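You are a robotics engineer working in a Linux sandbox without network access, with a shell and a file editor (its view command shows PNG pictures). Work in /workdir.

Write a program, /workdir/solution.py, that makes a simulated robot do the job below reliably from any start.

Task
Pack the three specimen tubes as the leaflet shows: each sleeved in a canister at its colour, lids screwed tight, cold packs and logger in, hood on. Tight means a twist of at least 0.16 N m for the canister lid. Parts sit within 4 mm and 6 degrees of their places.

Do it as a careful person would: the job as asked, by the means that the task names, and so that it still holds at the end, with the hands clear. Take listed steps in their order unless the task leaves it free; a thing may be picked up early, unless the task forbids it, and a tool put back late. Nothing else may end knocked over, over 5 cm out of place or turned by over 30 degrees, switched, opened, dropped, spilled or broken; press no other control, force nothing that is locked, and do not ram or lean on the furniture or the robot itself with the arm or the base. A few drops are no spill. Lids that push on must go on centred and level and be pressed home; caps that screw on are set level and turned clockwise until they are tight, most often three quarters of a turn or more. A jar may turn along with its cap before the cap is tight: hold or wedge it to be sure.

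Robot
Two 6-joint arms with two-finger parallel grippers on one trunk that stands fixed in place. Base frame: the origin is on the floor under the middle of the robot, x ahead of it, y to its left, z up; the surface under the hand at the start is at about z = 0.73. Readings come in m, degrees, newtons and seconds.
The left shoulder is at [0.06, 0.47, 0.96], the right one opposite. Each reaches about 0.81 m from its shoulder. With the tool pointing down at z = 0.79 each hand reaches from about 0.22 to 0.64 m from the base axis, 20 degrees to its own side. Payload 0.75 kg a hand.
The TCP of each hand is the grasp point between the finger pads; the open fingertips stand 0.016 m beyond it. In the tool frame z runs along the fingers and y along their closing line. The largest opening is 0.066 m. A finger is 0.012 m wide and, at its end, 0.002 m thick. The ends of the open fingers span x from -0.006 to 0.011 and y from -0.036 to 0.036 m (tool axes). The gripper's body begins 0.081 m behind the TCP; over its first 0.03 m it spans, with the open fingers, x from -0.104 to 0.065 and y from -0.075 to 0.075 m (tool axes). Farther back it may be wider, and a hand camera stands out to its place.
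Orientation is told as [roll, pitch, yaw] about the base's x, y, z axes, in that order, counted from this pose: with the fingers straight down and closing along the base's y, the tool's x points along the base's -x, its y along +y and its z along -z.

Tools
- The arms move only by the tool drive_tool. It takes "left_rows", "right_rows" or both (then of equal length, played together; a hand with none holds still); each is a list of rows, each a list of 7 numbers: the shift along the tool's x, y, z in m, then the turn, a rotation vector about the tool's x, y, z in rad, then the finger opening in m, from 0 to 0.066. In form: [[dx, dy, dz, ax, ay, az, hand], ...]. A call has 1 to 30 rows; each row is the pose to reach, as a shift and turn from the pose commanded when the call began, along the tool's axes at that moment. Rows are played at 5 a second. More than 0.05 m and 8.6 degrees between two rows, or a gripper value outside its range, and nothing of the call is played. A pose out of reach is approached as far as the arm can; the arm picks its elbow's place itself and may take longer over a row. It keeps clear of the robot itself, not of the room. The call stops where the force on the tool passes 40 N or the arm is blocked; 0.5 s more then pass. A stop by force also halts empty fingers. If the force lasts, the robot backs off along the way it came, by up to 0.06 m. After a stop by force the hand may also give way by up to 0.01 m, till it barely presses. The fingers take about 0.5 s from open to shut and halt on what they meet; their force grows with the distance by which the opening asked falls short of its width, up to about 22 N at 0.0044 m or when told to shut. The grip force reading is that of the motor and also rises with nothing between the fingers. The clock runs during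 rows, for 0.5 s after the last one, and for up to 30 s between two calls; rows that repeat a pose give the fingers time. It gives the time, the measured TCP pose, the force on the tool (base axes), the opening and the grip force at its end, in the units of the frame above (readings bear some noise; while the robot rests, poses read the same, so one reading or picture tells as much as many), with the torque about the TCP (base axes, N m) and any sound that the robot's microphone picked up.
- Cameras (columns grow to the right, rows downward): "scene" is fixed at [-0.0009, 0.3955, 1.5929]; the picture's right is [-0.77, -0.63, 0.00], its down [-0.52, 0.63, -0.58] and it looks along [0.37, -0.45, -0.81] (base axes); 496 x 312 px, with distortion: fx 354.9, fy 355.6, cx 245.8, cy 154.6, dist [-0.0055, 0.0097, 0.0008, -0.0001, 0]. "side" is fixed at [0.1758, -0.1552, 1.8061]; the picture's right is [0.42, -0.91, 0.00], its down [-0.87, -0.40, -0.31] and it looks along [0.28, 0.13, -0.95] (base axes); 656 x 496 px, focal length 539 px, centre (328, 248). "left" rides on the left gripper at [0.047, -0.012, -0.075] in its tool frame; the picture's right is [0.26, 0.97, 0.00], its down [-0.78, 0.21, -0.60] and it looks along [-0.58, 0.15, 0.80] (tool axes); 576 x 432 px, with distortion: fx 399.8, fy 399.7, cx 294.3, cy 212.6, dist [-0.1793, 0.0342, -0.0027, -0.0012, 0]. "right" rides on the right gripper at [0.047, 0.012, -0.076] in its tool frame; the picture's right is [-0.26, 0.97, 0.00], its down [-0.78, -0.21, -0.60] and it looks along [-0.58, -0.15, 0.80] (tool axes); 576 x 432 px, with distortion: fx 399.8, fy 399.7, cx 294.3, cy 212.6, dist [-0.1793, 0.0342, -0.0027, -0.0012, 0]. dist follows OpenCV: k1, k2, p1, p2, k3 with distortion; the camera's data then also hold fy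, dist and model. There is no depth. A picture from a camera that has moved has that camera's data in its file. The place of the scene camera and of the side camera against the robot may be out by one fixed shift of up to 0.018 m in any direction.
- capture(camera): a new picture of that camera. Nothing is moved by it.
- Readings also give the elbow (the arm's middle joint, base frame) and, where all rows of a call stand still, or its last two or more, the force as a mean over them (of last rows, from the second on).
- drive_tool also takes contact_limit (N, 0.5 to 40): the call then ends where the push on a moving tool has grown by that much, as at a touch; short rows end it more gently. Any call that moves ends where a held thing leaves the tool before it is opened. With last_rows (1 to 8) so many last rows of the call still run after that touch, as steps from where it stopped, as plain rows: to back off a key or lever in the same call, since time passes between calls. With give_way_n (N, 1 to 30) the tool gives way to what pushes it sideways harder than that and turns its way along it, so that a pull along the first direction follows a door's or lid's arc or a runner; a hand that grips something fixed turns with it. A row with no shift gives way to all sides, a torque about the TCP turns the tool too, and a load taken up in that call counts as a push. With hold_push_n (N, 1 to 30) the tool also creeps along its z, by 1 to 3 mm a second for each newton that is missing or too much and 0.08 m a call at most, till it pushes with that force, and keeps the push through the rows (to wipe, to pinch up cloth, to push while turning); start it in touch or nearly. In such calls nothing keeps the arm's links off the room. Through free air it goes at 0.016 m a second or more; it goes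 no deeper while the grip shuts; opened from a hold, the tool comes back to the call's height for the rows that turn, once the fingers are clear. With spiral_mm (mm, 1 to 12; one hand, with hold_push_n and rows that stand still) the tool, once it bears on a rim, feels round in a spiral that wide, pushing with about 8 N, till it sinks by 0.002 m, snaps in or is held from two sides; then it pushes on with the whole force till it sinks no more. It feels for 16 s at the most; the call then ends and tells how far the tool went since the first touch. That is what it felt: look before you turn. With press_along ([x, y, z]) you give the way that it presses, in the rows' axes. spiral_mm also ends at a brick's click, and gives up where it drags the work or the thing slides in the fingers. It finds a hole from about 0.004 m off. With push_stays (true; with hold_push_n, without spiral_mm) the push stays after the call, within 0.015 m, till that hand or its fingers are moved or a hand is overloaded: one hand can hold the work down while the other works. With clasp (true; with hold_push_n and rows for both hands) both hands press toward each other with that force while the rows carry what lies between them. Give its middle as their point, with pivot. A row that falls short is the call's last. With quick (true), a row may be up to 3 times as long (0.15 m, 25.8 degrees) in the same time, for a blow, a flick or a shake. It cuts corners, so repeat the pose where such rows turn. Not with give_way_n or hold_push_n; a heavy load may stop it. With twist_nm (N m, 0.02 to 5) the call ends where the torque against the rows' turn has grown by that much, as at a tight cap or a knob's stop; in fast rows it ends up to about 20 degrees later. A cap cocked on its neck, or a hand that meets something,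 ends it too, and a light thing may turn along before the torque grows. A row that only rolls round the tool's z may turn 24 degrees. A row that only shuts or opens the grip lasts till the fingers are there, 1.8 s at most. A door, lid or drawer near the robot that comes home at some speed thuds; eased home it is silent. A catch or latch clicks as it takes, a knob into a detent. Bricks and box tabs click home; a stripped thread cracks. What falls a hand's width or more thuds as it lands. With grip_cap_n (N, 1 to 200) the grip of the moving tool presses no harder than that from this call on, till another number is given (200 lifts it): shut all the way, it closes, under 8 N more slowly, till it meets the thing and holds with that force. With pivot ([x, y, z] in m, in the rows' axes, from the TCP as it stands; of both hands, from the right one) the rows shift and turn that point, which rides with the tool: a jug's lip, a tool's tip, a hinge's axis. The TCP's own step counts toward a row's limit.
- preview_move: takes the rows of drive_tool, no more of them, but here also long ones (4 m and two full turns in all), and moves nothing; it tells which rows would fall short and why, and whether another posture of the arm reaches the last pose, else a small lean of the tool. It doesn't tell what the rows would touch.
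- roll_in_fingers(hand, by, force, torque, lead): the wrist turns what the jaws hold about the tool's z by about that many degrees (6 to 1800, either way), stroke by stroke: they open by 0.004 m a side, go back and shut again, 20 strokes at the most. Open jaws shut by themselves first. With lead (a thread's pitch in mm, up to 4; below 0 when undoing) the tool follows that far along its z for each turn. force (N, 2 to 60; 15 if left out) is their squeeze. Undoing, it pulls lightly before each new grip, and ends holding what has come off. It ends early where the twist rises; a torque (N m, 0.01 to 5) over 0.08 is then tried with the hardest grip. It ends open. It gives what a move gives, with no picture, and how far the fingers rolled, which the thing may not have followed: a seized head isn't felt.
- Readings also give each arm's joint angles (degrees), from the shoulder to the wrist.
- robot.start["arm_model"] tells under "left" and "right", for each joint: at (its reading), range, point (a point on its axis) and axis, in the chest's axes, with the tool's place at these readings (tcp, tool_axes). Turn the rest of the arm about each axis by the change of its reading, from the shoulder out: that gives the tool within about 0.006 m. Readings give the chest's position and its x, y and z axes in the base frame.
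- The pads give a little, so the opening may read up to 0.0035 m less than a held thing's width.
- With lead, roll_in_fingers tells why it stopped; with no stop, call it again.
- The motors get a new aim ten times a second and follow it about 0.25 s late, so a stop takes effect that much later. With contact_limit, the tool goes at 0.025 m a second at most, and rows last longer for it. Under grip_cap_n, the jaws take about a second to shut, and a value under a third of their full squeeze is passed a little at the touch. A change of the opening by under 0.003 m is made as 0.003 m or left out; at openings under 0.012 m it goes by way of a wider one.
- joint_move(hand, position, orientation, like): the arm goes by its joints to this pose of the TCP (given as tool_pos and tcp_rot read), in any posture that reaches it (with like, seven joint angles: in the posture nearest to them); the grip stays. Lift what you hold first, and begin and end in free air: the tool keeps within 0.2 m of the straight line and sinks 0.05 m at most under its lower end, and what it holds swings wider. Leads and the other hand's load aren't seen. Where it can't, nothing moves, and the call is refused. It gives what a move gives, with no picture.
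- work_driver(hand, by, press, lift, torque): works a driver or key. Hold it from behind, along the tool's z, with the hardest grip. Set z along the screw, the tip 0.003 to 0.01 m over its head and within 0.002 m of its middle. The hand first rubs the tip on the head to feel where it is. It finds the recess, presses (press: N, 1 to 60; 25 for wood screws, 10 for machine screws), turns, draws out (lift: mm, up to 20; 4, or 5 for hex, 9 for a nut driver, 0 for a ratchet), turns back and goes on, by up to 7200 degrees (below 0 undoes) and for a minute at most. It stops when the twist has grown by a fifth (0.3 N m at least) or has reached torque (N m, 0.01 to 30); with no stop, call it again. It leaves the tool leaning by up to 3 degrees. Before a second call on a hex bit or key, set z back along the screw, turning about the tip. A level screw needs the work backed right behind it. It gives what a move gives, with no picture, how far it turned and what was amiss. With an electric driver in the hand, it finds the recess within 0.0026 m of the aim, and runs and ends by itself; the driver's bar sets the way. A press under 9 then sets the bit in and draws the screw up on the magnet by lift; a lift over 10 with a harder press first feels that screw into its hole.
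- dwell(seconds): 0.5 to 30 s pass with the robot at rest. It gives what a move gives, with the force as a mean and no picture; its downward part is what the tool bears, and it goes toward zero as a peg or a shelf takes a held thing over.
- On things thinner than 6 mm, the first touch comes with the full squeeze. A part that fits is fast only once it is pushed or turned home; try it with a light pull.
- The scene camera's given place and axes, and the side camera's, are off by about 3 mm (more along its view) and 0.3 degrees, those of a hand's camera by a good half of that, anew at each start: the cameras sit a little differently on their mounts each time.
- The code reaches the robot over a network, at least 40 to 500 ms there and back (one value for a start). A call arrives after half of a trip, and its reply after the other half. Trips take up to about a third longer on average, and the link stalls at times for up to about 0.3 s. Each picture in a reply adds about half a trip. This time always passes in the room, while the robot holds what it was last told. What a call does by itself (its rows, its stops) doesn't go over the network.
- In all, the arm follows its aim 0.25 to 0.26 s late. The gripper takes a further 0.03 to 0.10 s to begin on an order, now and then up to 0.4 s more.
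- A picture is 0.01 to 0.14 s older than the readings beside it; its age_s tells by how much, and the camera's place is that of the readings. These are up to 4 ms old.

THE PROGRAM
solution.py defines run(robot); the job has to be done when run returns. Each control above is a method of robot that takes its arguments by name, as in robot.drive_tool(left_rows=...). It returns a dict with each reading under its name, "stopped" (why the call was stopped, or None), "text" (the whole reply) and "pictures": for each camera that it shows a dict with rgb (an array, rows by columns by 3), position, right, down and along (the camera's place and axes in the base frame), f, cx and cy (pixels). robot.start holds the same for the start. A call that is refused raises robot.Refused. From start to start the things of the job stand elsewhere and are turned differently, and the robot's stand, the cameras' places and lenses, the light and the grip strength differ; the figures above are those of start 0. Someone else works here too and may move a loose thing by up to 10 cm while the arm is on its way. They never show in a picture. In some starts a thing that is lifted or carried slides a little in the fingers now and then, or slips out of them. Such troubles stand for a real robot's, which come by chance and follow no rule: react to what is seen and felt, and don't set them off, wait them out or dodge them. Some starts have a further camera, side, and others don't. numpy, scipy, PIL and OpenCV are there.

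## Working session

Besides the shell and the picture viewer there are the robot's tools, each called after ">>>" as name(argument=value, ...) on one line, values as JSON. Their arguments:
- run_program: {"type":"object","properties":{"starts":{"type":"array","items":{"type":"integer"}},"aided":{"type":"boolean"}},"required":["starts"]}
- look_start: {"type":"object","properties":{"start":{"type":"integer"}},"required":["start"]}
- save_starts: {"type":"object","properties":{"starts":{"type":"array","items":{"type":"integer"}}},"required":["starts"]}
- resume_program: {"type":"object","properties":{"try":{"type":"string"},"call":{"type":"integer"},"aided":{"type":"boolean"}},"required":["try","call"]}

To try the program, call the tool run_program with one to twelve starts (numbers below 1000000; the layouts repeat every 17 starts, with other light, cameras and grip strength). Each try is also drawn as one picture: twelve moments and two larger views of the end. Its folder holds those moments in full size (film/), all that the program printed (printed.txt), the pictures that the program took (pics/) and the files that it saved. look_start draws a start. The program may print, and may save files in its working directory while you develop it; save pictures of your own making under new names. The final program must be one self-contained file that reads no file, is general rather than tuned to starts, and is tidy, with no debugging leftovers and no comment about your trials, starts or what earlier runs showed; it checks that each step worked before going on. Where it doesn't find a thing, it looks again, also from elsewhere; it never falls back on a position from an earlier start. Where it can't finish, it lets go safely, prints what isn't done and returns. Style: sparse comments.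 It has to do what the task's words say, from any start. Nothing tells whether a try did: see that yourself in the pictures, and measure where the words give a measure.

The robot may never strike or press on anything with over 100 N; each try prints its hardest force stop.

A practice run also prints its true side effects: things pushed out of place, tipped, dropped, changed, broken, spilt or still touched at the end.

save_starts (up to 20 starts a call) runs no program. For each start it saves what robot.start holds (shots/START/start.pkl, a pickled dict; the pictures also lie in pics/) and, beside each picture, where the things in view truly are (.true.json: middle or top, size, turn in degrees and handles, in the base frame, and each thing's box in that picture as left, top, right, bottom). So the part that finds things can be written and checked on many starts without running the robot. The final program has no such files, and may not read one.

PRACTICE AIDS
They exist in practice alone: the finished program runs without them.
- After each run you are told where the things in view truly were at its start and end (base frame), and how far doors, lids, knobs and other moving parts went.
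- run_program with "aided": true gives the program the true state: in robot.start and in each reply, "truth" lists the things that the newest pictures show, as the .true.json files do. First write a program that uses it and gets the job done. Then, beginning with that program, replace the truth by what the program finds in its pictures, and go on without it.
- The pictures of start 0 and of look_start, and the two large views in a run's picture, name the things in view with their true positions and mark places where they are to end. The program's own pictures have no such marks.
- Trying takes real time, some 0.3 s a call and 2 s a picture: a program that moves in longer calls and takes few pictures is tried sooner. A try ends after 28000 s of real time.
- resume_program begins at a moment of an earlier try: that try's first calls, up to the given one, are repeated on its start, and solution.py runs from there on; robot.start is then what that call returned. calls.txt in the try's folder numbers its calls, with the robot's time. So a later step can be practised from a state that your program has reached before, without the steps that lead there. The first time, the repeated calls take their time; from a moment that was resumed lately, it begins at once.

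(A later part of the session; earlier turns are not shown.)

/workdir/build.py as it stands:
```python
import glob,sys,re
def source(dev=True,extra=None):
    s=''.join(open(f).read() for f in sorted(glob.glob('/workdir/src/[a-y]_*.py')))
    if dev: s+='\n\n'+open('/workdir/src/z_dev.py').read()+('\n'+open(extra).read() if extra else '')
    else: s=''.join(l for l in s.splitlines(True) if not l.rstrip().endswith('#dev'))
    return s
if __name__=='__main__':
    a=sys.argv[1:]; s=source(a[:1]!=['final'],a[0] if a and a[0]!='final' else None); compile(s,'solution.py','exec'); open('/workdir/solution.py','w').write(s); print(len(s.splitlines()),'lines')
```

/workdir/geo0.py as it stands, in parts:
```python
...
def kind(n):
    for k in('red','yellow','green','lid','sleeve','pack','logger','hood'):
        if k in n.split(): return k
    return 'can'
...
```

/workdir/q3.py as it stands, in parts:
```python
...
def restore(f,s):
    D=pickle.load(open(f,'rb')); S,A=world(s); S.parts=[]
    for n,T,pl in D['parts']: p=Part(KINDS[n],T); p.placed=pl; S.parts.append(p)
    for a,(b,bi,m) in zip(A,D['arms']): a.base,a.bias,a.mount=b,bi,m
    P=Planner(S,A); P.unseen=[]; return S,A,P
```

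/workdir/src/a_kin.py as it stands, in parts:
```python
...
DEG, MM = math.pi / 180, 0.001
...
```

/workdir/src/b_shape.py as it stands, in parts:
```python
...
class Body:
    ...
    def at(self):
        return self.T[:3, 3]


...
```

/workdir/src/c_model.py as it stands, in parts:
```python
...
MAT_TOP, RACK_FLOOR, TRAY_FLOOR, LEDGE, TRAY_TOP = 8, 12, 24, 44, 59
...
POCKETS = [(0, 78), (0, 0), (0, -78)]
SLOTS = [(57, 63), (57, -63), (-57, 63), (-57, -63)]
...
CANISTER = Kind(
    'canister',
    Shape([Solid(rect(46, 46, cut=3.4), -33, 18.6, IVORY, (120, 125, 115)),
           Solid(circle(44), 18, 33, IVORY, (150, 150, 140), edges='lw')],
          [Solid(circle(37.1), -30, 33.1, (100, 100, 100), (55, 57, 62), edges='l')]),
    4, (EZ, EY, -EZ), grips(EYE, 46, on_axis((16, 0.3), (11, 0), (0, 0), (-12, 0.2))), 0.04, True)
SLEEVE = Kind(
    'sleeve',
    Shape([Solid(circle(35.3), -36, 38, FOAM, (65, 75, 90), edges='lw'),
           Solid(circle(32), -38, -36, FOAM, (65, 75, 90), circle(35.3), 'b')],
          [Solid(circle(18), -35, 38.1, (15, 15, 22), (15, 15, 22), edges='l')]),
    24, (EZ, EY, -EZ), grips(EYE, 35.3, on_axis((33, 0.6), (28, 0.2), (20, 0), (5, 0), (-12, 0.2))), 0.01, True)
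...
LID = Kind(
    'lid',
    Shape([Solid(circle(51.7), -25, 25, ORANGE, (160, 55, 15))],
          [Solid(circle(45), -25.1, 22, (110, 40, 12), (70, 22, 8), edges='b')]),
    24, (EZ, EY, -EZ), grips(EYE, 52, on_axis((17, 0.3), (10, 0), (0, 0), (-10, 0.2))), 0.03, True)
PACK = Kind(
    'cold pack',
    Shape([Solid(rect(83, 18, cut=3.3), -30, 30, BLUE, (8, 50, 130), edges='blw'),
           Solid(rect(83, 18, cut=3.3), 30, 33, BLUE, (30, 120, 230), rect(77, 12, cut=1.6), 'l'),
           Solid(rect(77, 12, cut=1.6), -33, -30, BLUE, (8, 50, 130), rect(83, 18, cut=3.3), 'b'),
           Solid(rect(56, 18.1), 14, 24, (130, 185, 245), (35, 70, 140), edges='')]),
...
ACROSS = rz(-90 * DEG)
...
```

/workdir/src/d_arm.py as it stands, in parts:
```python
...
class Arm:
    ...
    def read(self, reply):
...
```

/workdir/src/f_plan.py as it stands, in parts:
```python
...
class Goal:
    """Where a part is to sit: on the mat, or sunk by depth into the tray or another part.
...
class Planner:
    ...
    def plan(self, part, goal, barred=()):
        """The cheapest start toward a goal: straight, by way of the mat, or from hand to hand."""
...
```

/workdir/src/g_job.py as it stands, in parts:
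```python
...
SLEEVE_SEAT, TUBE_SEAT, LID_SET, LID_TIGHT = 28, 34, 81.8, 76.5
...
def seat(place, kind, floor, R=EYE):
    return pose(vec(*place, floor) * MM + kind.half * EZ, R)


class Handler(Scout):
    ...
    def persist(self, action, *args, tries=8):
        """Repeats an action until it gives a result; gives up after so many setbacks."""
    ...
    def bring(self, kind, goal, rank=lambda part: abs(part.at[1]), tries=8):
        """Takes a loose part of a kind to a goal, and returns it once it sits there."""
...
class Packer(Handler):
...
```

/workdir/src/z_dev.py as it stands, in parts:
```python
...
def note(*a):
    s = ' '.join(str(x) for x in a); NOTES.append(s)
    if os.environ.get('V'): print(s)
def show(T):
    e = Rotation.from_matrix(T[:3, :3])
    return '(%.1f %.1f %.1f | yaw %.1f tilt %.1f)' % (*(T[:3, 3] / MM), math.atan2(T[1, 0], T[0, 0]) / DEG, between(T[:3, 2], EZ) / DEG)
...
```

```bash
cd /workdir && sed -n 1,330p src/g_job.py
```

```text
# ---------------------------------------------------------------- looking about and moving

SIDES = (np.array([[-0.22, 0.15], [0.12, 0.49]]), np.array([[-0.25, -0.53], [0.08, -0.05]]))
NEEDED = {LID: 3, CANISTER: 3, SLEEVE: 3, **{kind: 1 for kind in TUBES.values()}, HOOD: 1, PACK: 4, LOGGER: 1}


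def from_direction(direction, distance):
    """A taste for views along a direction and from a distance."""
    return lambda views, far, q: 6 * between(views, unit(direction)) ** 2 + ((far - distance) / 0.1) ** 2


def check(stopped):
    if stopped:
        raise Setback(stopped)


class Scout:
    """Moves the arms through free air and finds the parts."""

    def __init__(self, robot):
        world, score = find_bench(Picture(robot.start['pictures']['scene']))
        note('bench', show(world), round(score, 2))  #dev
        self.arms = self.left, self.right = [Arm(robot, name, world) for name in ('left', 'right')]
        self.left.other, self.right.other = self.right, self.left
        self.sight = Sight()
        self.planner = Planner(self.sight, self.arms)
        self.missing, self.misgrips = [], 0

    def move(self, arm, goal, margin=0.02):
        """Goes to joint angles through free air; the other arm makes way, or leaves a margin free round the goal."""
        if np.isnan(goal).any():
            raise Setback(f'out of the {arm.name} arm\'s reach')
        for to_park in (arm.other, arm, arm.other, None):
            if self.travel(arm, goal, margin):
                return
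            if to_park and self.travel(to_park, to_park.home) and to_park is not arm:
                margin = min(margin, 0.02)
        raise Setback(f'no free way for the {arm.name} arm')

    def travel(self, arm, goal, margin=0.02):
        """Goes to joint angles if the way is free."""
        if norm(goal - arm.q) > (0.03 if goal is arm.home else 0):
            arm.regain_track()
            rows = self.planner.route(arm, goal, margin)
            if rows is None:
                return False
            note('move', arm.name, len(rows), goal / DEG)  #dev
            check(arm.play(rows, free=True))
        return True

    def park(self, arm):
        self.move(arm, arm.home)

    def view(self, arm, target, taste):
        q = next(self.planner.vantages(arm, target, taste), None)
        if q is None:
            raise Setback(f'no view for the {arm.name} hand')
        if not arm.part:
            arm.opening = FULL_OPEN
        self.move(arm, q)
        return self.sight.look(arm)

    def calibrate(self, arm):
        """Looks at the tray with the wrist in several postures."""
        pics = []
        for q4, q5, q6 in ((0, 80, 50), (35, 70, 10), (-25, 60, 100), (0, 100, -10), (20, 90, 80), (-30, 80, 30)):
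            wrist = vec(q4 * -arm.side, q5, q6 * -arm.side) * DEG

            def taste(views, far, q):
                return (2 * between(views, -EZ) ** 2 + ((far - 0.28) / 0.1) ** 2
                        + 2 * norm((q[..., 3:] - wrist) * (1, 1.5, 0.8)) ** 2)

            pics.append(self.view(arm, vec(-0.02, 0.03 * arm.side, 0.05), taste))
            note('calibrate', arm.name, pics[-1].sure, round(pics[-1].support, 2), arm.q / DEG)  #dev
            if sum(pic.sure for pic in pics) == 4:
                return [pic for pic in pics if pic.sure]
        raise Setback(f'the {arm.name} camera does not find the tray')

    def scan(self, box, slant=vec(0, 0, 0), arm=None):
        """Pictures from above that between them show all of an area."""
        cells = grid(*(np.linspace(a, b, int((b - a) / 0.03) + 2) for a, b in box.T), [0.04])
        around = cells[:, None] + grid((-0.025, 0.025), (-0.025, 0.025), [0])
        near = norm(cells[:, None] - cells) < 0.1
        need, pics = np.ones(len(cells)), []
        while len(pics) < 7 and (near @ need).max() > (2.5 if pics else 0):
            k = (near @ need * need).argmax()
            target = np.average(cells, 0, near[k] * need)
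            hand = arm or (self.left if target[1] > 0 else self.right)
            pic = self.view(hand, target, from_direction(slant - EZ, 0.35))
            eye = pic.T[:3, 3]
            hidden = trace(pic.screens, eye, unit(around.reshape(-1, 3) - eye))[2].reshape(-1, 4) >= 0
            need[(pic.within(pic.project(around)) & ~hidden).all(1)] = 0
            need[near[k]] *= 0.7
            pics.append(pic)
        return pics

    def lack(self, kind):
        return NEEDED[kind] - sum(part.kind is kind for part in self.sight.parts)

    def hunt(self, kinds, pics, box=ZONE):
        """Adds the parts that are lacking: first those in their racks, then standing ones, then lying ones."""
        for stage, kind in itertools.product(range(3), kinds):
            ups = (None, kind.ups[:1], kind.ups[1:])[stage]
            if self.lack(kind) and ups != ():
                found = (self.sight.hunt(kind, self.lack(kind), pics, ups, box) if stage else
                         self.sight.hunt_at_home(kind, self.lack(kind), pics))
                for part in found:
                    note('found', kind.name, show(part.T), round(part.merit, 2))  #dev
                    if kind in (SLEEVE, LID):
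                        self.sight.orient(part, pics)

    def survey(self):
        """Calibrates both arms and finds what there is; returns the colours of the pockets."""
        self.park(self.left)
        of_tray, pics = [], []
        for arm, side in ((self.right, SIDES[1]), (self.left, SIDES[0])):
            of_tray += self.calibrate(arm)
            pics += self.scan(side, arm=arm)
            self.park(arm)
        labels = self.sight.read_labels(of_tray)
        self.hunt(NEEDED, pics)
        self.search(ZONE)
        self.planner.unseen = []
        return labels

    def search(self, box):
        """Looks for lacking parts in an area, then all over the bench and from other directions."""
        for area, slant in ((box, vec(0, 0, 0)), (ZONE, vec(0.3, 0, 0)), (ZONE, vec(-0.1, 0.3, 0))):
            for half in (np.clip(area, (-1, -0.02), (1, 1)), np.clip(area, (-1, -1), (1, 0.02))):
                lacking = [kind for kind in NEEDED if self.lack(kind)]
                if lacking and np.ptp(half[:, 1]) > 0.04:
                    note('search', [kind.name for kind in lacking], half.ravel())  #dev
                    self.hunt(lacking, self.scan(half, slant), half + [[-0.03], [0.03]])

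    def lose(self, part):
        note('lose', part.kind.name, show(part.T))  #dev
        self.sight.parts.remove(part)
        self.missing.append(part)

    def views_of(self, target, slant=vec(0, 0.35, 0)):
        """Close pictures of a place from two directions."""
        arm = self.left if target[1] > 0 else self.right
        return [self.view(arm, target, from_direction(vec(0.15, 0, -1) + way, 0.25)) for way in (-slant, slant)]

    def inspect(self, part):
        """Makes sure of how a part lies from close by, and from both ends if it is on its side."""
        kind, pics = part.kind, []
        for _ in range(2):
            axis = part.T[:3, 2]
            pics += self.views_of(part.at, axis * (1, 1, 0)) if abs(axis[2]) < 0.7 else self.views_of(part.at)
            self.sight.parts.remove(part)
            part = self.sight.reconsider(part, pics)
            note('inspect', kind.name, part and (show(part.T), round(part.merit, 2)))  #dev
            if not part:
                return
            sure = kind not in (SLEEVE, LID) or self.sight.orient(part, pics)
            if sure and abs(axis @ part.T[:3, 2]) > 0.8:
                break
        part.vague = False

    def find_again(self):
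        """Looks for the lost parts: below where they were last, round about, and then everywhere."""
        while self.missing:
            lost = self.missing[0]
            box = np.clip(lost.at[:2] + [[-0.12], [0.12]], *ZONE)
            self.planner.unseen = [Body(slab(*(box.T / MM), 0, 100, SLATE))]
            try:
                if self.lack(lost.kind):
                    pics = self.views_of(np.r_[lost.at[:2], min(lost.at[2], ground(lost.at) + 0.03)])
                    self.sight.hunt_below(lost, pics)
                    self.search(box)
            finally:
                self.planner.unseen = []
            self.missing.pop(0)


# ---------------------------------------------------------------- handling the parts

SQUEEZE = {SLEEVE: 10}
ELBOW_ROOM = 0.09
SEATED = covariance((1, 1, 3), 1.5)
NUDGED = covariance((0.8, 0.8, 0.2), (0.15, 0.15, 0.4))
SLEEVE_SEAT, TUBE_SEAT, LID_SET, LID_TIGHT = 28, 34, 81.8, 76.5
THREAD_TURN, TWIST, LID_OPENING = 720 * DEG, 0.25, 0.062


def held_doubt(tool, part):
    """How a part may sit in the fingers: it slides along the pads and pivots between them."""
    R = tool[:3, :3]
    J = np.hstack([np.vstack([R, 0 * R]), twists(R.T, tool[:3, 3], part.at)])
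    return J @ covariance((2.5, 1.2, 2.5), (1.2, 4, 1.5)) @ J.T


def held_fit(sight, part, pics, tool, beliefs):
    """Fits a held part from where it is believed to be, and from where it may have slid or swung to."""
    starts = beliefs + [shifted(turned(beliefs[-1], tool[:3, 3], rot(tool[:3, 1] * pivot * DEG)), -slide * MM * EZ)
                        for pivot, slide in ((0, 7), (10, 0), (-10, 0), (0, 14), (20, 4), (-20, 4), (0, 21))]
    return sight.best_fit(part, pics, starts, held_doubt(tool, part), 0.04 if len(pics) > 1 else 0.15)


def seat(place, kind, floor, R=EYE):
    return pose(vec(*place, floor) * MM + kind.half * EZ, R)


class Handler(Scout):
    """Picks parts up, passes them on and puts them in."""

    def grasp(self, arm, part, way):
        """Shuts the fingers and checks that the part is between them."""
        arm.set_fingers(0, SQUEEZE.get(part.kind, 200))
        note('grasp', part.kind.name, round(arm.width / MM, 1))  #dev
        if not -0.005 < arm.width - way.width < 0.003:
            arm.set_fingers(way.opening)
            return False
        tool = arm.tool()
        part.T = shifted(part.T, tool[:3, 1] * (tool[:3, 1] @ (tool[:3, 3] - part.at)))
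        arm.take(part)
        return True

    def measure(self, arm, pics):
        """Finds from pictures how the part sits in the hand; returns how far its foot was from where it was thought."""
        part, tool = arm.part, arm.tool()
        before = part.T
        beliefs = [before] if arm.hold is arm.first_hold else [before, tool @ arm.first_hold]
        merit = held_fit(self.sight, part, pics, tool, beliefs)
        note('measure', part.kind.name, len(pics), round(merit, 2), part.seen, mmdeg(gap(part.T, before)), show(part.T))  #dev
        if merit < (0.2 if len(pics) > 1 else 0.45):
            part.T = before
        arm.take(part)
        if merit < (0.28 if len(pics) > 1 else 0.19) and part.seen > 60 and part.kind is not HOOD and self.misgrips < 2:
            self.misgrips += 1
            self.set_down(arm)
            raise Setback(f'the {part.kind.name} did not sit in the fingers as it should')
        return norm(apply(part.T - before, -part.kind.half * EZ))

    def straddle(self, arm, part, T):
        """Comes down round a part as wide as the fingers open: one goes first and pushes it clear of the other.

        The one that is nearer to the table's edge leads if it can.
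        """
        found = []
        for outward in (T[:3, 1], -T[:3, 1]):
            tip = apply(T, FINGERTIP) + FULL_OPEN / 2 * outward
            rolled = shifted(turned(T, tip, rot(unit(np.cross(EZ, outward)) * 8.5 * DEG)), 0.001 * EZ)
            poses = [shifted(rolled, d) for d in (0.004 * outward + 0.016 * EZ, 0.004 * outward, -0.0015 * outward)]
            poses += [shifted(T, d) for d in (-0.004 * outward, -0.004 * (outward + EZ))]
            if arm.reaches(poses):
                room = clearance(*arm.spheres(arm.solve(np.array(poses[:3])), FULL_OPEN),
                                 [p for p in self.sight.parts if p is not part] + RACKS, 0.006).min()
                found.append((over((0.006 - room) / 0.002) + np.clip(tip[0] / MM - TABLE_FRONT, 0, 100) / 20, poses))
        note('straddle', [round(float(f[0]), 1) for f in found])  #dev
        if not found:
            raise Setback(f'no room for the {arm.name} hand at the {part.kind.name}')
        check(arm.trail(min(found, key=lambda f: f[0])[1], 0.005))
        return arm.miss(T, FINGERTIP)[2] > -0.002

    def pick(self, part, way):
        arm, planned = way.arm, part.T
        arm.opening = way.opening
        back = self.planner.way_back(arm, way.T @ way.grip, way.opening, part)
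        self.move(arm, arm.solve(back), ELBOW_ROOM)
        pic = self.sight.look(arm)
        merit = self.sight.merit(part, [pic], covariance((3, 3, 1), (1, 1, 4)))
        note('pick', part.kind.name, arm.name, round(merit, 2), part.seen, mmdeg(gap(part.T, planned)), show(part.T), 'tilt', round(between((way.T @ way.grip)[:3, 2], -EZ) / DEG))  #dev
        if merit < 0.25:
            part.T = planned
            self.lose(part)
            raise Setback(f'the {part.kind.name} is no longer where it was')
        for other in self.sight.gone(pic):
            self.lose(other)
        if self.missing:
            raise Setback('something has been moved')
        T = part.T @ inv(planned) @ way.T @ way.grip
        if way.width < FULL_OPEN - 0.003:
            check(arm.glide(T, 0.01, free=True))
            around = True
        else:
            around = self.straddle(arm, part, T)
        note('at grip', mmdeg(gap(arm.tool(), T)), arm.force)  #dev
        if not (around and self.grasp(arm, part, way)):
            self.lose(part)
            arm.glide(back)
            raise Setback(f'missed the {part.kind.name}')
        check(arm.glide(shifted(arm.tool(), (way.goal.depth + HOVER) * EZ), 0.01))
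        self.measure(arm, [self.sight.look(arm)])

    def hand_over(self, part, way):
        giver, taker = way.arm.other, way.arm
        self.move(giver, giver.solve(way.T @ inv(giver.hold)), 0.04)
        taker.opening = way.opening
        self.move(taker, taker.solve(backed(part.T @ way.grip, 0.06)), 0.004)
        self.measure(giver, [self.sight.look(taker), self.sight.look(giver)])
        back = taker.tool()
        check(taker.glide(part.T @ way.grip, 0.008, free=True))
        if not self.grasp(taker, part, way):
            taker.glide(back)
            raise Setback(f'missed the {part.kind.name} in the other hand')
        giver.give_up()
        giver.set_fingers(giver.width + 0.014)
        start = giver.tool()
        for length in (0.06, 0.075, 0.09):
            check(giver.glide(backed(start, length)))
            room = clearance(apply(giver.tool(), finger_points(giver.width)), 0.0, [part])
            note('  gave', round(room / MM), giver.force)  #dev
            if room > 0.006:
                break
        self.measure(taker, [self.sight.look(taker), self.sight.look(giver)])

    def post_watcher(self, arm, target, postures):
        """Brings the other hand's camera to where it sees target from the side; False if it can't get there."""
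        closing = unit(arm.tool()[:3, 1] * (1, 1, 0))
        watcher, distance = arm.other, 0.14 + 1.3 * arm.part.shape.radius

        def taste(views, far, q):
            across = 1 - (unit(views * (1, 1, 0)) @ closing) ** 2
            return 8 * (between(views, -EZ) - 55 * DEG) ** 2 + 1.2 * across + ((far - distance) / 0.1) ** 2

        watcher.opening = FULL_OPEN
        bodies = [body for q in postures for body in arm.bodies(q)]
        return any(self.travel(watcher, q) for q in self.planner.vantages(watcher, target, taste, bodies))

    def put(self, part, way):
        """Lowers the part into its place under the eyes of both hands, and lets go."""
        arm, goal, kind = way.arm, way.goal, part.kind

        def tool_at(height, aside=0):
            """The tool's pose with the part so high above its seat."""
            shift = (height - way.rise) * goal.way_out(way.T) + goal.drift(kind) + aside
```

```bash
cd /workdir && sed -n 331,640p src/g_job.py; cat src/z_dev.py; cat x6.py; cat q3.py; cat dry.py
```

```text
            return shifted(way.T, shift) @ inv(arm.hold)

        def sinks(height, aside=0):
            stopped = arm.glide(tool_at(height, aside), 0.005)
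            short = arm.miss(tool_at(height, aside), apply(arm.hold, -kind.half * EZ))
            note('  down to', round(height / MM), 'miss', short / MM, arm.force, stopped)  #dev
            if stopped and 'left the tool' in stopped:
                raise Setback(stopped)
            return not stopped and short[2] > -0.006

        def enters(aside):
            check(arm.settle(tool_at(goal.snug + 0.006, aside), apply(arm.hold, -kind.half * EZ)))
            return sinks(max(way.rise, goal.snug - 0.013), aside)

        hover, watched = goal.depth + HOVER, False
        if goal.inside:
            self.move(arm, arm.solve(tool_at(hover)), 0.03)
            postures = [arm.q, arm.solve(tool_at(way.rise)), arm.solve(backed(tool_at(way.rise), 0.04))]
            watched = self.post_watcher(arm, goal.mouth(kind) + 0.015 * EZ, postures)
        if not watched:
            self.move(arm, arm.solve(tool_at(hover)), ELBOW_ROOM)
        eyes = [arm, arm.other] if watched else [arm]
        note('put', kind.name, arm.name, len(eyes), show(way.T), 'rise', round(way.rise / MM), 'tilt', round(between(tool_at(0)[:3, 2], -EZ) / DEG))  #dev
        for attempt in range(3):
            for _ in range(3):
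                pics = [self.sight.look(eye) for eye in eyes]
                if goal.inside in self.sight.parts:
                    self.sight.follow(goal.inside, pics, NUDGED)
                    note('  inside', show(goal.inside.T))  #dev
                if self.measure(arm, pics) < 0.003:
                    break
                check(arm.glide(tool_at(hover), free=True))
            around = 0.0018 * rz((np.arange(4) * 90 + 45 * attempt) * DEG)[:, :, 0]
            if any(enters(aside) for aside in [0, *around[:4 * attempt]]):
                if way.rise >= goal.snug - 0.013 or sinks(way.rise):
                    break
            check(arm.glide(tool_at(hover)))
            arm.regain_track()
        else:
            raise Setback(f'the {kind.name} does not go in')
        part.goal = goal
        self.let_go(arm, way.opening)
        self.locate(part, [self.sight.look(eye) for eye in eyes], way.rise)

    def let_go(self, arm, opening):
        part = arm.part
        arm.set_fingers(opening)
        arm.give_up()
        check(arm.glide(self.planner.way_back(arm, arm.tool(), opening, part, shy=True)))

    def locate(self, part, pics, highest):
        """Finds a part that was left at its goal, or up to some height above it."""
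        left, seated = part.T, part.goal.seated(part)
        starts = [shifted(seated, height * EZ) for height in np.arange(0, highest + 0.012, 0.007)] + [left]
        merit = self.sight.best_fit(part, pics, starts, SEATED)
        note('left', part.kind.name, round(merit, 2), part.seen, mmdeg(gap(part.T, seated)))  #dev
        if merit < 0.4 or not part.goal.holds(part):
            merit = self.sight.best_fit(part, pics + self.views_of(part.at), starts, SEATED)
            note('left again', part.kind.name, round(merit, 2), part.seen, mmdeg(gap(part.T, seated)))  #dev
        if merit < 0.27:
            part.T = left
            self.lose(part)
            raise Setback(f'the {part.kind.name} is not where it was left')

    def press(self, part):
        """Pushes a part that stands proud of its seat down with the shut fingertips."""
        top, travel = apply(part.T, part.kind.half * np.sign(part.T[2, 2]) * EZ), part.goal.offset(part)[1]
        arm, arm.opening, (above, down) = self.planner.poke(part, [top + 0.03 * EZ, top - travel * EZ])
        self.move(arm, arm.solve(above), ELBOW_ROOM)
        arm.glide(shifted(down, -0.005 * EZ), 0.006)
        note('press', part.kind.name, round(travel / MM), arm.miss(down, FINGERTIP) / MM, arm.force)  #dev
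        check(arm.glide(above))
        self.locate(part, self.views_of(part.at), travel)

    def shove(self, part, shift):
        """Slides a lying part with a fingertip."""
        way = unit(shift)
        face = part.at - np.abs(way @ part.T[:3, :3]) @ part.shape.hi * way + 0.002 * EZ
        face[2] = max(face[2], ground(face - 0.006 * way) + 0.005)
        points = [face - 0.022 * way + 0.03 * EZ, face - 0.022 * way, face + shift - 0.006 * way]
        arm, arm.opening, (above, start, _) = self.planner.poke(part, points, (0, 1, -1))
        fingers = apply(shifted(start, np.arange(30)[:, None] * MM * way), finger_points(arm.opening))
        end = shifted(start, shift + np.argmax(clearance(fingers, 0.0, [part]) < 0.5 * MM) * MM * way)
        note('shove', shift / MM, arm.name, arm.opening, show(start), mmdeg(gap(end, start)))  #dev
        self.move(arm, arm.solve(above), ELBOW_ROOM)
        self.lose(part)
        check(arm.trail([start, end, shifted(end, -0.006 * way), shifted(end, 0.035 * EZ - 0.006 * way)], 0.006))

    def recover(self):
        """After a setback: notes what has left the fingers, and lifts the hands clear."""
        for arm in self.arms:
            part = arm.part
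            if part:
                arm.set_fingers(0, SQUEEZE.get(part.kind, 200))
                if arm.width < 0.008:
                    arm.give_up()
                    self.lose(part)
            if arm.adrift:
                T = self.planner.raised(arm, arm.q, 0.05)
                if T is not None:
                    arm.glide(T)

    def persist(self, action, *args, tries=8):
        """Repeats an action until it gives a result; gives up after so many setbacks."""
        for _ in range(4 * tries):
            try:
                self.find_again()
                result = action(*args)
                if result:
                    return result
            except Setback as setback:
                note('SETBACK', setback)  #dev
                tries -= 1
                self.recover()
                if not tries:
                    raise
        raise Setback('no progress')

    def bring(self, kind, goal, rank=lambda part: abs(part.at[1]), tries=8):
        """Takes a loose part of a kind to a goal, and returns it once it sits there."""
        barred, pressed, shoved, chosen = [], [], [], []

        def advance():
            loose = sorted((p for p in self.sight.parts if p.kind is kind and not p.placed),
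                           key=lambda p: (not p.holder, norm((p.at - goal.T[:3, 3])[:2]) > 0.06, p not in chosen, rank(p)))
            if not loose:
                self.search(ZONE)
                raise Setback(f'no {kind.name} is to be seen')
            part = loose[0]
            if not part.holder:
                for vague in (p for p in loose if p.vague):
                    return self.inspect(vague)
                beside, above, _ = goal.offset(part)
                if goal.holds(part):
                    part.goal, part.placed = goal, True
                    return part
                if beside < 0.008 and 0 < above < goal.snug - 0.004 and not kind.stands and len(pressed) < 2:
                    part.goal = goal
                    pressed.append(part)
                    return self.press(part)
                shift = self.planner.slide_for(part)
                if shift is not None and len(shoved) <= len(barred) + 1:
                    shoved.append(part)
                    return self.shove(part, shift)
            for part in loose[:1] if part.holder else loose:
                plan = self.planner.plan(part, goal, barred)
                if plan.take:
                    chosen[:] = [part]
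                    return self.carry_out(part, plan, barred)
            self.planner.slack += 0.0015
            if part.holder and self.planner.slack > 0.002:
                self.set_down(part.holder)
            raise Setback(f'no {kind.name} can be brought')

        self.planner.slack, self.misgrips = 0.0, 0
        return self.persist(advance, tries=tries)

    def carry_out(self, part, plan, barred):
        """Does the next stage of a plan; a grip that fails is added to barred."""
        note('plan', part.kind.name, round(plan.cost, 1), 'held' * bool(part.holder), 'meet' if plan.meet else 'goal' if plan.leave.goal.inside else 'spot')  #dev
        try:
            if not part.holder:
                self.pick(part, plan.take)
            elif plan.meet:
                self.hand_over(part, plan.meet)
            else:
                self.put(part, plan.leave)
        except Setback:
            barred.append(plan.take)
            raise

    def set_down(self, arm):
        """Lowers what a hand holds onto the freest place that it reaches, whichever way up it is, and lets go."""
        part = arm.part
        T = self.planner.lay_down(arm)
        self.move(arm, arm.solve(shifted(T, 0.03 * EZ)), ELBOW_ROOM)
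        arm.glide(T, 0.006)
        self.let_go(arm, min(arm.width + 0.014, FULL_OPEN))
        self.lose(part)


# ---------------------------------------------------------------- the job

class Packer(Handler):
    def twist(self, arm, path, limit):
        """Plays a stroke in short calls; returns why it ended early, or None."""
        for rows in np.array_split(path, len(path) // 8 + 1):
            stopped = arm.play(rows, slight=0.5 * DEG, twist_nm=limit)
            if stopped or abs(arm.moment[2]) > limit + 0.1:
                return stopped or 'the torque is high'
        return None

    def turn(self, lid, angle):
        """Turns a lid clockwise by an angle, or back if that is negative; returns the turn and if it met resistance."""
        arm, tools = self.planner.stroke(lid)
        tools = tools[:int(abs(angle) / STROKE_STEP) + 2][::1 if angle > 0 else -1]
        arm.opening = LID_OPENING
        self.park(arm.other)
        self.move(arm, arm.solve(shifted(tools[0], STROKE_LIFT * EZ)))
        planned = lid.at
        self.sight.follow(lid, [self.sight.look(arm)], SEATED)
        tools = shifted(tools, (lid.at - planned) * (1, 1, 0))
        forth, back = arm.solve(shifted(tools[1:], -0.004 * np.sign(angle) * EZ)), arm.solve(tools[-2::-1])
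        if np.isnan(forth + back).any():
            raise Setback('the lid is out of reach')
        check(arm.settle(tools[0]))
        done, stopped = 0.0, None
        while not stopped and done < abs(angle):
            if done:
                check(arm.play(back))
            arm.set_fingers(0)
            start = arm.tool()
            gripped = abs(arm.width - 0.051) < 0.005
            stopped = self.twist(arm, forth, TWIST if angle > 0 else 2 * TWIST) if gripped else 'missed the lid'
            done += max(abs(gap(arm.tool(), start)[5]), DEG)
            note('stroke', arm.name, 'tilt', round(between(start[:3, 2], -EZ) / DEG), round(done / DEG), round(arm.width / MM, 1), mmdeg(gap(arm.tool(), start))[:3], arm.moment, (stopped or '')[:60])  #dev
            arm.set_fingers(LID_OPENING)
        check(arm.glide(shifted(arm.tool(), STROKE_LIFT * EZ)))
        self.sight.best_fit(lid, [self.sight.look(arm)], [shifted(lid.T, -k * MM * EZ) for k in (0, 3, 6)], SEATED, 0)
        note('lid', show(lid.T))  #dev
        if stopped and 'torque' not in stopped:
            raise Setback(stopped)
        return done, bool(stopped)

    def close(self, canister):
        """Sets a lid on a canister and screws it down until it withstands the twist from a fresh grip."""
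        goal = Goal(seat(canister.at[:2] / MM, LID, LID_SET), 0.042, 0.0, canister, snug=0.009)
        for _ in range(3):
            lid, total, firm = self.bring(LID, goal), 0.0, False
            while total < 1.6 * THREAD_TURN:
                angle = 30 * DEG if firm else max(THREAD_TURN - total, 0) + 90 * DEG
                done, firm = self.persist(self.turn, lid, angle, tries=3)
                total += done
                if firm and done < 25 * DEG:
                    if total > 0.85 * THREAD_TURN or lid.at[2] - LID.half < (LID_TIGHT + 1.5) * MM:
                        return
                    break
            self.persist(self.turn, lid, -min(total, THREAD_TURN) - 60 * DEG, tries=3)
            lid.placed = False
            self.persist(self.take_off, lid)
        raise Setback('the lid does not screw down')

    def take_off(self, lid):
        plan = self.planner.plan(lid, lid.goal)
        if not plan.take:
            raise Setback('the lid cannot be taken off')
        self.pick(lid, plan.take)
        return True

    def steps(self):
        """Does the steps of the leaflet; yields the name of each before it is begun."""
        yield 'finding the parts'
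        labels, tray = self.persist(self.survey, tries=3), self.sight.tray
        pockets = list(zip(POCKETS, labels))[::-1]
        yield 'canisters in the pockets'
        canisters = [self.bring(CANISTER, Goal(seat(place, CANISTER, TRAY_FLOOR), 0.035, 0.012, tray))
                     for place, _ in pockets]
        yield 'sleeves in the canisters'
        sleeves = [self.bring(SLEEVE, Goal(seat(c.at[:2] / MM, SLEEVE, SLEEVE_SEAT), 0.063, 0.02, c)) for c in canisters]
        yield 'tubes in the sleeves'
        for sleeve, (_, colour) in zip(sleeves, pockets):
            self.bring(TUBES[colour], Goal(seat(sleeve.at[:2] / MM, TUBES[colour], TUBE_SEAT), 0.07, 0.02, sleeve))
        yield 'lids screwed tight'
        for canister in canisters:
            self.close(canister)
        yield 'cold packs in'
        for place in sorted(SLOTS, key=lambda p: (-p[1], -p[0])):
            self.bring(PACK, Goal(seat(place, PACK, TRAY_FLOOR, ACROSS), 0.035, 0.024, tray, lean=True),
                       lambda part: abs(part.T[2, 2]) > 0.5)
        yield 'logger in'
        self.bring(LOGGER, Goal(seat(LOGGER_SLOT, LOGGER, TRAY_FLOOR, ACROSS), 0.035, 0.02, tray))
        yield 'hood on'
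        self.bring(HOOD, Goal(seat((0, 0), HOOD, LEDGE, ACROSS.T), 0.09, 0.0, tray, snug=0.015))

    def withdraw(self, arm):
        if arm.part:
            self.set_down(arm)
        self.missing = []
        self.park(arm)
        return True


STEPS = ['finding the parts', 'canisters in the pockets', 'sleeves in the canisters', 'tubes in the sleeves',
         'lids screwed tight', 'cold packs in', 'logger in', 'hood on']


def run(robot):
    packer, step = Packer(robot), STEPS[0]
    try:
        for step in packer.steps():
            note('STEP', step)  #dev
        print('Packed: all steps are done.')
    except Setback as setback:
        print(f'Stopped ({setback}). Not done: {", ".join(STEPS[STEPS.index(step):])}.')
    packer.missing = []
    for arm in packer.arms:
        try:
            packer.persist(packer.withdraw, arm, tries=2)
        except Setback as setback:
            print(f'The {arm.name} arm stays where it is: {setback}.')
# ---- dev only
import pickle, time, os, sys
np.set_printoptions(precision=2, suppress=True, linewidth=200)
NOTES = []
def note(*a):
    s = ' '.join(str(x) for x in a); NOTES.append(s)
    if os.environ.get('V'): print(s)
def show(T):
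    e = Rotation.from_matrix(T[:3, :3])
    return '(%.1f %.1f %.1f | yaw %.1f tilt %.1f)' % (*(T[:3, 3] / MM), math.atan2(T[1, 0], T[0, 0]) / DEG, between(T[:3, 2], EZ) / DEG)
def mmdeg(d): return np.round(np.r_[d[:3] / MM, d[3:] / DEG], 1)
def overlay(sight, pic, chosen=None, s=1.5):
    im = cv2.resize(pic.rgb[..., ::-1].copy(), None, fx=s, fy=s, interpolation=cv2.INTER_CUBIC)
    B = sight.bodies(pic, *(chosen or []))
    for ch, col in ((sight.fixtures, (255, 255, 0)), (chosen or sight.parts, (255, 0, 255))):
        if ch:
            for u in Outline(pic, B, ch, 4.0).uv: cv2.circle(im, tuple(np.round(((u + 0.5) * s - 0.5) * 8).astype(int).tolist()), 6, col, -1, cv2.LINE_AA, 3)
    return im
class Rec:
    def __init__(self, robot):
        self.r, self.start, self.Refused, self.log = robot, robot.start, robot.Refused, []
    def __getattr__(self, name):
        def f(**k):
            try: rep = getattr(self.r, name)(**k)
            except self.Refused as e:
                self.log.append((name, k, str(e))); note('REFUSED', name, e); raise
            c = dict(rep); c['pictures'] = {n: {a: b for a, b in p.items() if a != 'rgb'} for n, p in (rep.get('pictures') or {}).items()}
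            self.log.append((name, k, c)); NOTES.append('#%d %s %s' % (len(self.log), name, k.get('camera') or rep.get('stopped') or ''))
            return rep
        return f
class Done(BaseException): pass
class Replay:
    class Refused(Exception): pass
    def __init__(self, folder):
        import glob
        self.start, self.log = pickle.load(open(folder + '/log.pkl', 'rb')); self.i = 0
        files = sorted(glob.glob(folder + '/pics/*.png'), key=lambda f: int(f.split('/')[-1].split('_')[0]))
        files = [f for f in files if not f.split('/')[-1].startswith('000_')]
        self.files = dict(zip([i for i, l in enumerate(self.log) if l[0] == 'capture'], files)); self.stop = 1e9
    def reply(self, i):
        n, k, rep = self.log[i]
        if n == 'capture': rep['pictures'][k['camera']]['rgb'] = cv2.imread(self.files[i])[..., ::-1]
        return rep
    def __getattr__(self, name):
        def f(**k):
            if self.i >= min(len(self.log), self.stop): raise Done('end')
            n, k0, rep = self.log[self.i]
            if n != name or set(k) != set(k0): raise Done('diverged at %d: %s %s vs %s %s' % (self.i + 1, name, list(k), n, list(k0)))
            self.i += 1
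            if isinstance(rep, str): raise self.Refused(rep)
            return self.reply(self.i - 1)
        return f
def recorded(main):
    def run(robot):
        import traceback
        r = Rec(robot); t = time.process_time()
        try: main(r)
        except Exception as e: print('CRASH', repr(e)[:100]); NOTES.append(traceback.format_exc())
        finally:
            pickle.dump((dict(robot.start), r.log), open('log.pkl', 'wb')); open('notes.txt', 'w').write('\n'.join(NOTES) + '\n')
            print('cpu %.0f' % (time.process_time() - t), 'setbacks', sum('SETBACK' in n for n in NOTES))
    return run
if 'run' in globals(): run_final = run; run = recorded(run)
def steps(self):
    yield 'finding the parts'
    labels, tray = self.persist(self.survey, tries=3), self.sight.tray
    yield 'cold packs in'
    n = sum(p.kind is PACK and abs(p.T[2, 2]) < .5 for p in self.sight.parts)
    for place in sorted(SLOTS, key=lambda p: (-p[1], -p[0]))[:max(n, 1)]:
        self.bring(PACK, Goal(seat(place, PACK, TRAY_FLOOR, ACROSS), 0.035, 0.024, tray, lean=True), lambda part: abs(part.T[2, 2]) > 0.5, tries=4)
    yield 'hood on'
    self.bring(HOOD, Goal(seat((0, 0), HOOD, LEDGE, ACROSS.T), 0.09, 0.0, tray, snug=0.015), tries=3)
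Packer.steps = steps
import sys; sys.argv=sys.argv[:1]
exec(open('dry.py').read())
import pickle
KINDS={k.name:k for k in NEEDED}
def restore(f,s):
    D=pickle.load(open(f,'rb')); S,A=world(s); S.parts=[]
    for n,T,pl in D['parts']: p=Part(KINDS[n],T); p.placed=pl; S.parts.append(p)
    for a,(b,bi,m) in zip(A,D['arms']): a.base,a.bias,a.mount=b,bi,m
    P=Planner(S,A); P.unseen=[]; return S,A,P
# planner dry run on true layouts with ideal kinematics
import build,dev,sys,time; exec(build.source())
class R: pass
def world(s):
    r=R(); r.start=dev.start(s); o=dev.off(s)+[.455,-.07,.73]; W=pose(o); S=Sight(); A=[Arm(r,h,W) for h in('left','right')]; A[0].other,A[1].other=A[1],A[0]
    for a in A: a.q=a.home
    K={'square':CANISTER,'sleeve':SLEEVE,'lid':LID,'pack':PACK,'logger':LOGGER,'hood':HOOD,**TUBES}
    for t in dev.truth(s):
        k=[K[w] for w in t['name'].split() if w in K][-1] if 'lid' not in t['name'] else LID
        T=pose(np.array(t['centre'])-o,rz(t['yaw']*DEG)@(rx(90*DEG) if t['tilt']>60 else EYE)); 
        if t['tilt']>60 and k is SLEEVE: T=pose(T[:3,3],rx(-90*DEG))
        S.parts.append(Part(k,T))
    for y in(.29,.2): S.parts.append(Part(LID,pose((-.135,y,.033))))
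    return S,A
def goals(S):
    t=S.tray
    for p in POCKETS[::-1]: yield CANISTER,Goal(seat(p,CANISTER,24),.035,.012,t)
    for p in POCKETS[::-1]: yield SLEEVE,Goal(seat(p,SLEEVE,28),.063,.02,t)
    for p,c in list(zip(POCKETS,COLOURS))[::-1]: yield TUBES[c],Goal(seat(p,TUBES[c],34),.07,.02,t)
    for p in POCKETS[::-1]: yield LID,Goal(seat(p,LID,77),.047,0,t)
    for p in sorted(SLOTS,key=lambda p:(-p[1],-p[0])): yield PACK,Goal(seat(p,PACK,24,ACROSS),.035,.024,t,lean=True)
    yield LOGGER,Goal(seat(LOGGER_SLOT,LOGGER,24,ACROSS),.035,.02,t)
    yield HOOD,Goal(seat((0,0),HOOD,44,ACROSS),.09,0,t)
for s in map(int,sys.argv[1:]) if __name__=='__main__' else ():
    S,A=world(s); P=Planner(S,A); P.unseen=[]; t0=time.time(); out=[]
    for kind,goal in goals(S):
        c=sorted([p for p in S.parts if p.kind is kind and not p.placed],key=lambda p:(abs(p.T[2,2])>.5 if kind is PACK else 0,abs(p.at[1]))); t=time.time()
        part=c[0]; txt=''
        d=lambda w:'%s%d'%(w.arm.name[0].upper(),between((w.T@w.grip)[:3,2],-EZ)/DEG)
        for leg in range(7):
            plan=P.plan(part,goal)
            if plan.take is None: txt+=' FAIL'; break
            a=plan.take.arm
            if not part.holder:
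                txt+=' [%.1f]'%plan.cost*(leg==0)+d(plan.take); a.q=a.solve(shifted(plan.take.T@plan.take.grip,.04*EZ)); a.part,a.hold,part.holder,a.width=part,inv(plan.take.grip),a,plan.take.width; continue
            a.part=None
            if plan.meet: b=a.other; txt+='~'+d(plan.meet); b.part,b.hold,part.holder,b.width=part,inv(plan.meet.grip),b,plan.meet.width; continue
            part.holder=None; part.T=plan.leave.goal.T; up=(plan.leave.T[2,3]-part.T[2,3])/MM; ln=between(plan.leave.T[:3,2],EZ)/DEG
            txt+='>'+d(plan.leave)+('+%d'%up if up>1 else '')+('/%d'%ln if ln>1 else '')
            if plan.leave.goal is goal: break
            txt+='(%d,%d)'%tuple(part.at[:2]/MM)
        part.T=goal.T; part.placed=True; part.holder=None
        for a in A: a.part=None
        out.append(kind.name[:3]+txt+(' %.0fs'%(time.time()-t) if time.time()-t>3 else ''))
    print(s,'%.0fs'%(time.time()-t0),'; '.join(out),flush=True)
```

```bash
cd /workdir && export OMP_NUM_THREADS=1 && python build.py && cat > q6.py <<'E'
exec(open('q3.py').read())
import time
S,A,P=restore('s28.pkl',11)
for p in S.parts:
    if p.kind is PACK: print(show(p.T),p.placed)
for place in sorted(SLOTS,key=lambda p:(-p[1],-p[0])):
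    goal=Goal(seat(place,PACK,24,ACROSS),.035,.024,S.tray,lean=True)
    for slack in (0,.0015,.003):
        P.slack=slack
        part=[p for p in S.parts if p.kind is PACK and not p.placed][0]
        t=time.time(); pl=P.plan(part,goal)
        print(place,slack,round(pl.cost,1),pl.meet and 'meet',pl.leave and (pl.leave.arm.name,show(pl.leave.T),show(pl.leave.grip)),round(time.time()-t,1),flush=True)
        if pl.take: break
E
(timeout 550 python q6.py > a.txt 2>&1 &  timeout 550 python dry.py 11 16 > b.txt 2>&1; wait); cat a.txt b.txt
```

```text
2522 lines
(-97.0 -343.1 45.0 | yaw -90.0 tilt 0.0) False
(-97.3 -227.1 45.0 | yaw -90.4 tilt 0.1) False
(-152.9 -227.0 45.0 | yaw -90.4 tilt 0.0) False
(-139.7 -446.7 33.0 | yaw -4.8 tilt 0.2) False
(57, 63) 0 16.9 meet None 2.9
(-57, 63) 0 4.4 None ('right', '(-57.0 63.0 81.0 | yaw 90.0 tilt 0.0)', '(-14.6 0.0 28.5 | yaw 180.0 tilt 159.0)') 2.9
(57, -63) 0 6.8 None ('right', '(57.0 -63.0 65.0 | yaw -90.0 tilt 0.0)', '(42.5 0.0 32.9 | yaw 180.0 tilt 152.0)') 2.3
(-57, -63) 0 3.3 None ('right', '(-57.0 -63.0 73.0 | yaw 90.0 tilt 0.0)', '(18.2 0.0 33.7 | yaw 180.0 tilt 173.0)') 4.7
11 79s can [3.8]L0>L0(-160,70)R7>R7+3; can [3.9]L0>L0(-160,70)R21>R21+8; can [3.4]L42>L42+8; sle [4.1]L7>L7(-160,70)R7>R7+16 16s; sle [3.8]L49>L49+16 4s; sle [2.6]L35>L35+11; gre [6.2]L56~R85>R27+4 36s; yel [2.8]L49>L49+7; red [1.7]L35>L35+7; lid [1.1]R35>R35; lid [3.0]L49>L49; lid [2.0]L42>L42; col [14.5]R7~L63>L56+22/10 5s; col [4.3]R21>R21+24 4s; col [6.7]R27>R27+8; col [2.9]R7>R7+24 6s; log [2.4]R7>R7+16; hoo [2.1]R42>R42
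16 96s can [3.6]L0>L0(-160,25)R14>R14+3; can [4.9]L0>L0(-160,25)R35>R35+3; can [2.3]L35>L35+8; sle [4.3]L7>L7(-160,25)R14>R14+16 10s; sle [2.7]L35>L35+16; sle [1.9]L21>L21+16; gre [4.2]L56>L56+4 4s; yel [2.1]L42>L42+7; red [1.4]L27>L27+7; lid [2.7]L0>L0(-160,25)R14>R14; lid [2.1]L35>L35; lid [0.7]L21>L21; col [10.2]R14~L63>L49+14/3 13s; col [6.2]R14~L53>L56 48s; col [8.6]R42>R42+12 6s; col [4.2]R7>R7+19 6s; log [3.1]R21>R21+19; hoo [3.2]R54>R54
```

```bash
cd /workdir && cat > x7.py <<'E'
def steps(self):
    yield 'finding the parts'
    labels, tray = self.persist(self.survey, tries=3), self.sight.tray
    odd = lambda k: [p for p in self.sight.parts if p.kind is k and p.T[2, 2] < 0.99]
    note('ODD', [(p.kind.name, show(p.T), round(p.merit, 2), p.vague) for p in self.sight.parts if p.T[2, 2] < 0.99 or p.vague])
    sl, li = odd(SLEEVE), odd(LID)
    yield 'canisters in the pockets'
    if sl or li:
        c = self.bring(CANISTER, Goal(seat(POCKETS[2], CANISTER, TRAY_FLOOR), 0.035, 0.012, tray), lambda p: p.T[2, 2], tries=4)
        if sl: self.bring(SLEEVE, Goal(seat(c.at[:2] / MM, SLEEVE, SLEEVE_SEAT), 0.063, 0.02, c), lambda p: p.T[2, 2], tries=4)
        if li: self.bring(LID, Goal(seat(c.at[:2] / MM, LID, LID_SET), 0.042, 0.0, c, snug=0.009), lambda p: p.T[2, 2], tries=4)
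    else:
        self.bring(PACK, Goal(seat((57, 63), PACK, TRAY_FLOOR, ACROSS), 0.035, 0.024, tray, lean=True), lambda part: abs(part.T[2, 2]) > 0.5, tries=4)
Packer.steps = steps
E
python build.py x7.py
```

```text
2537 lines
```

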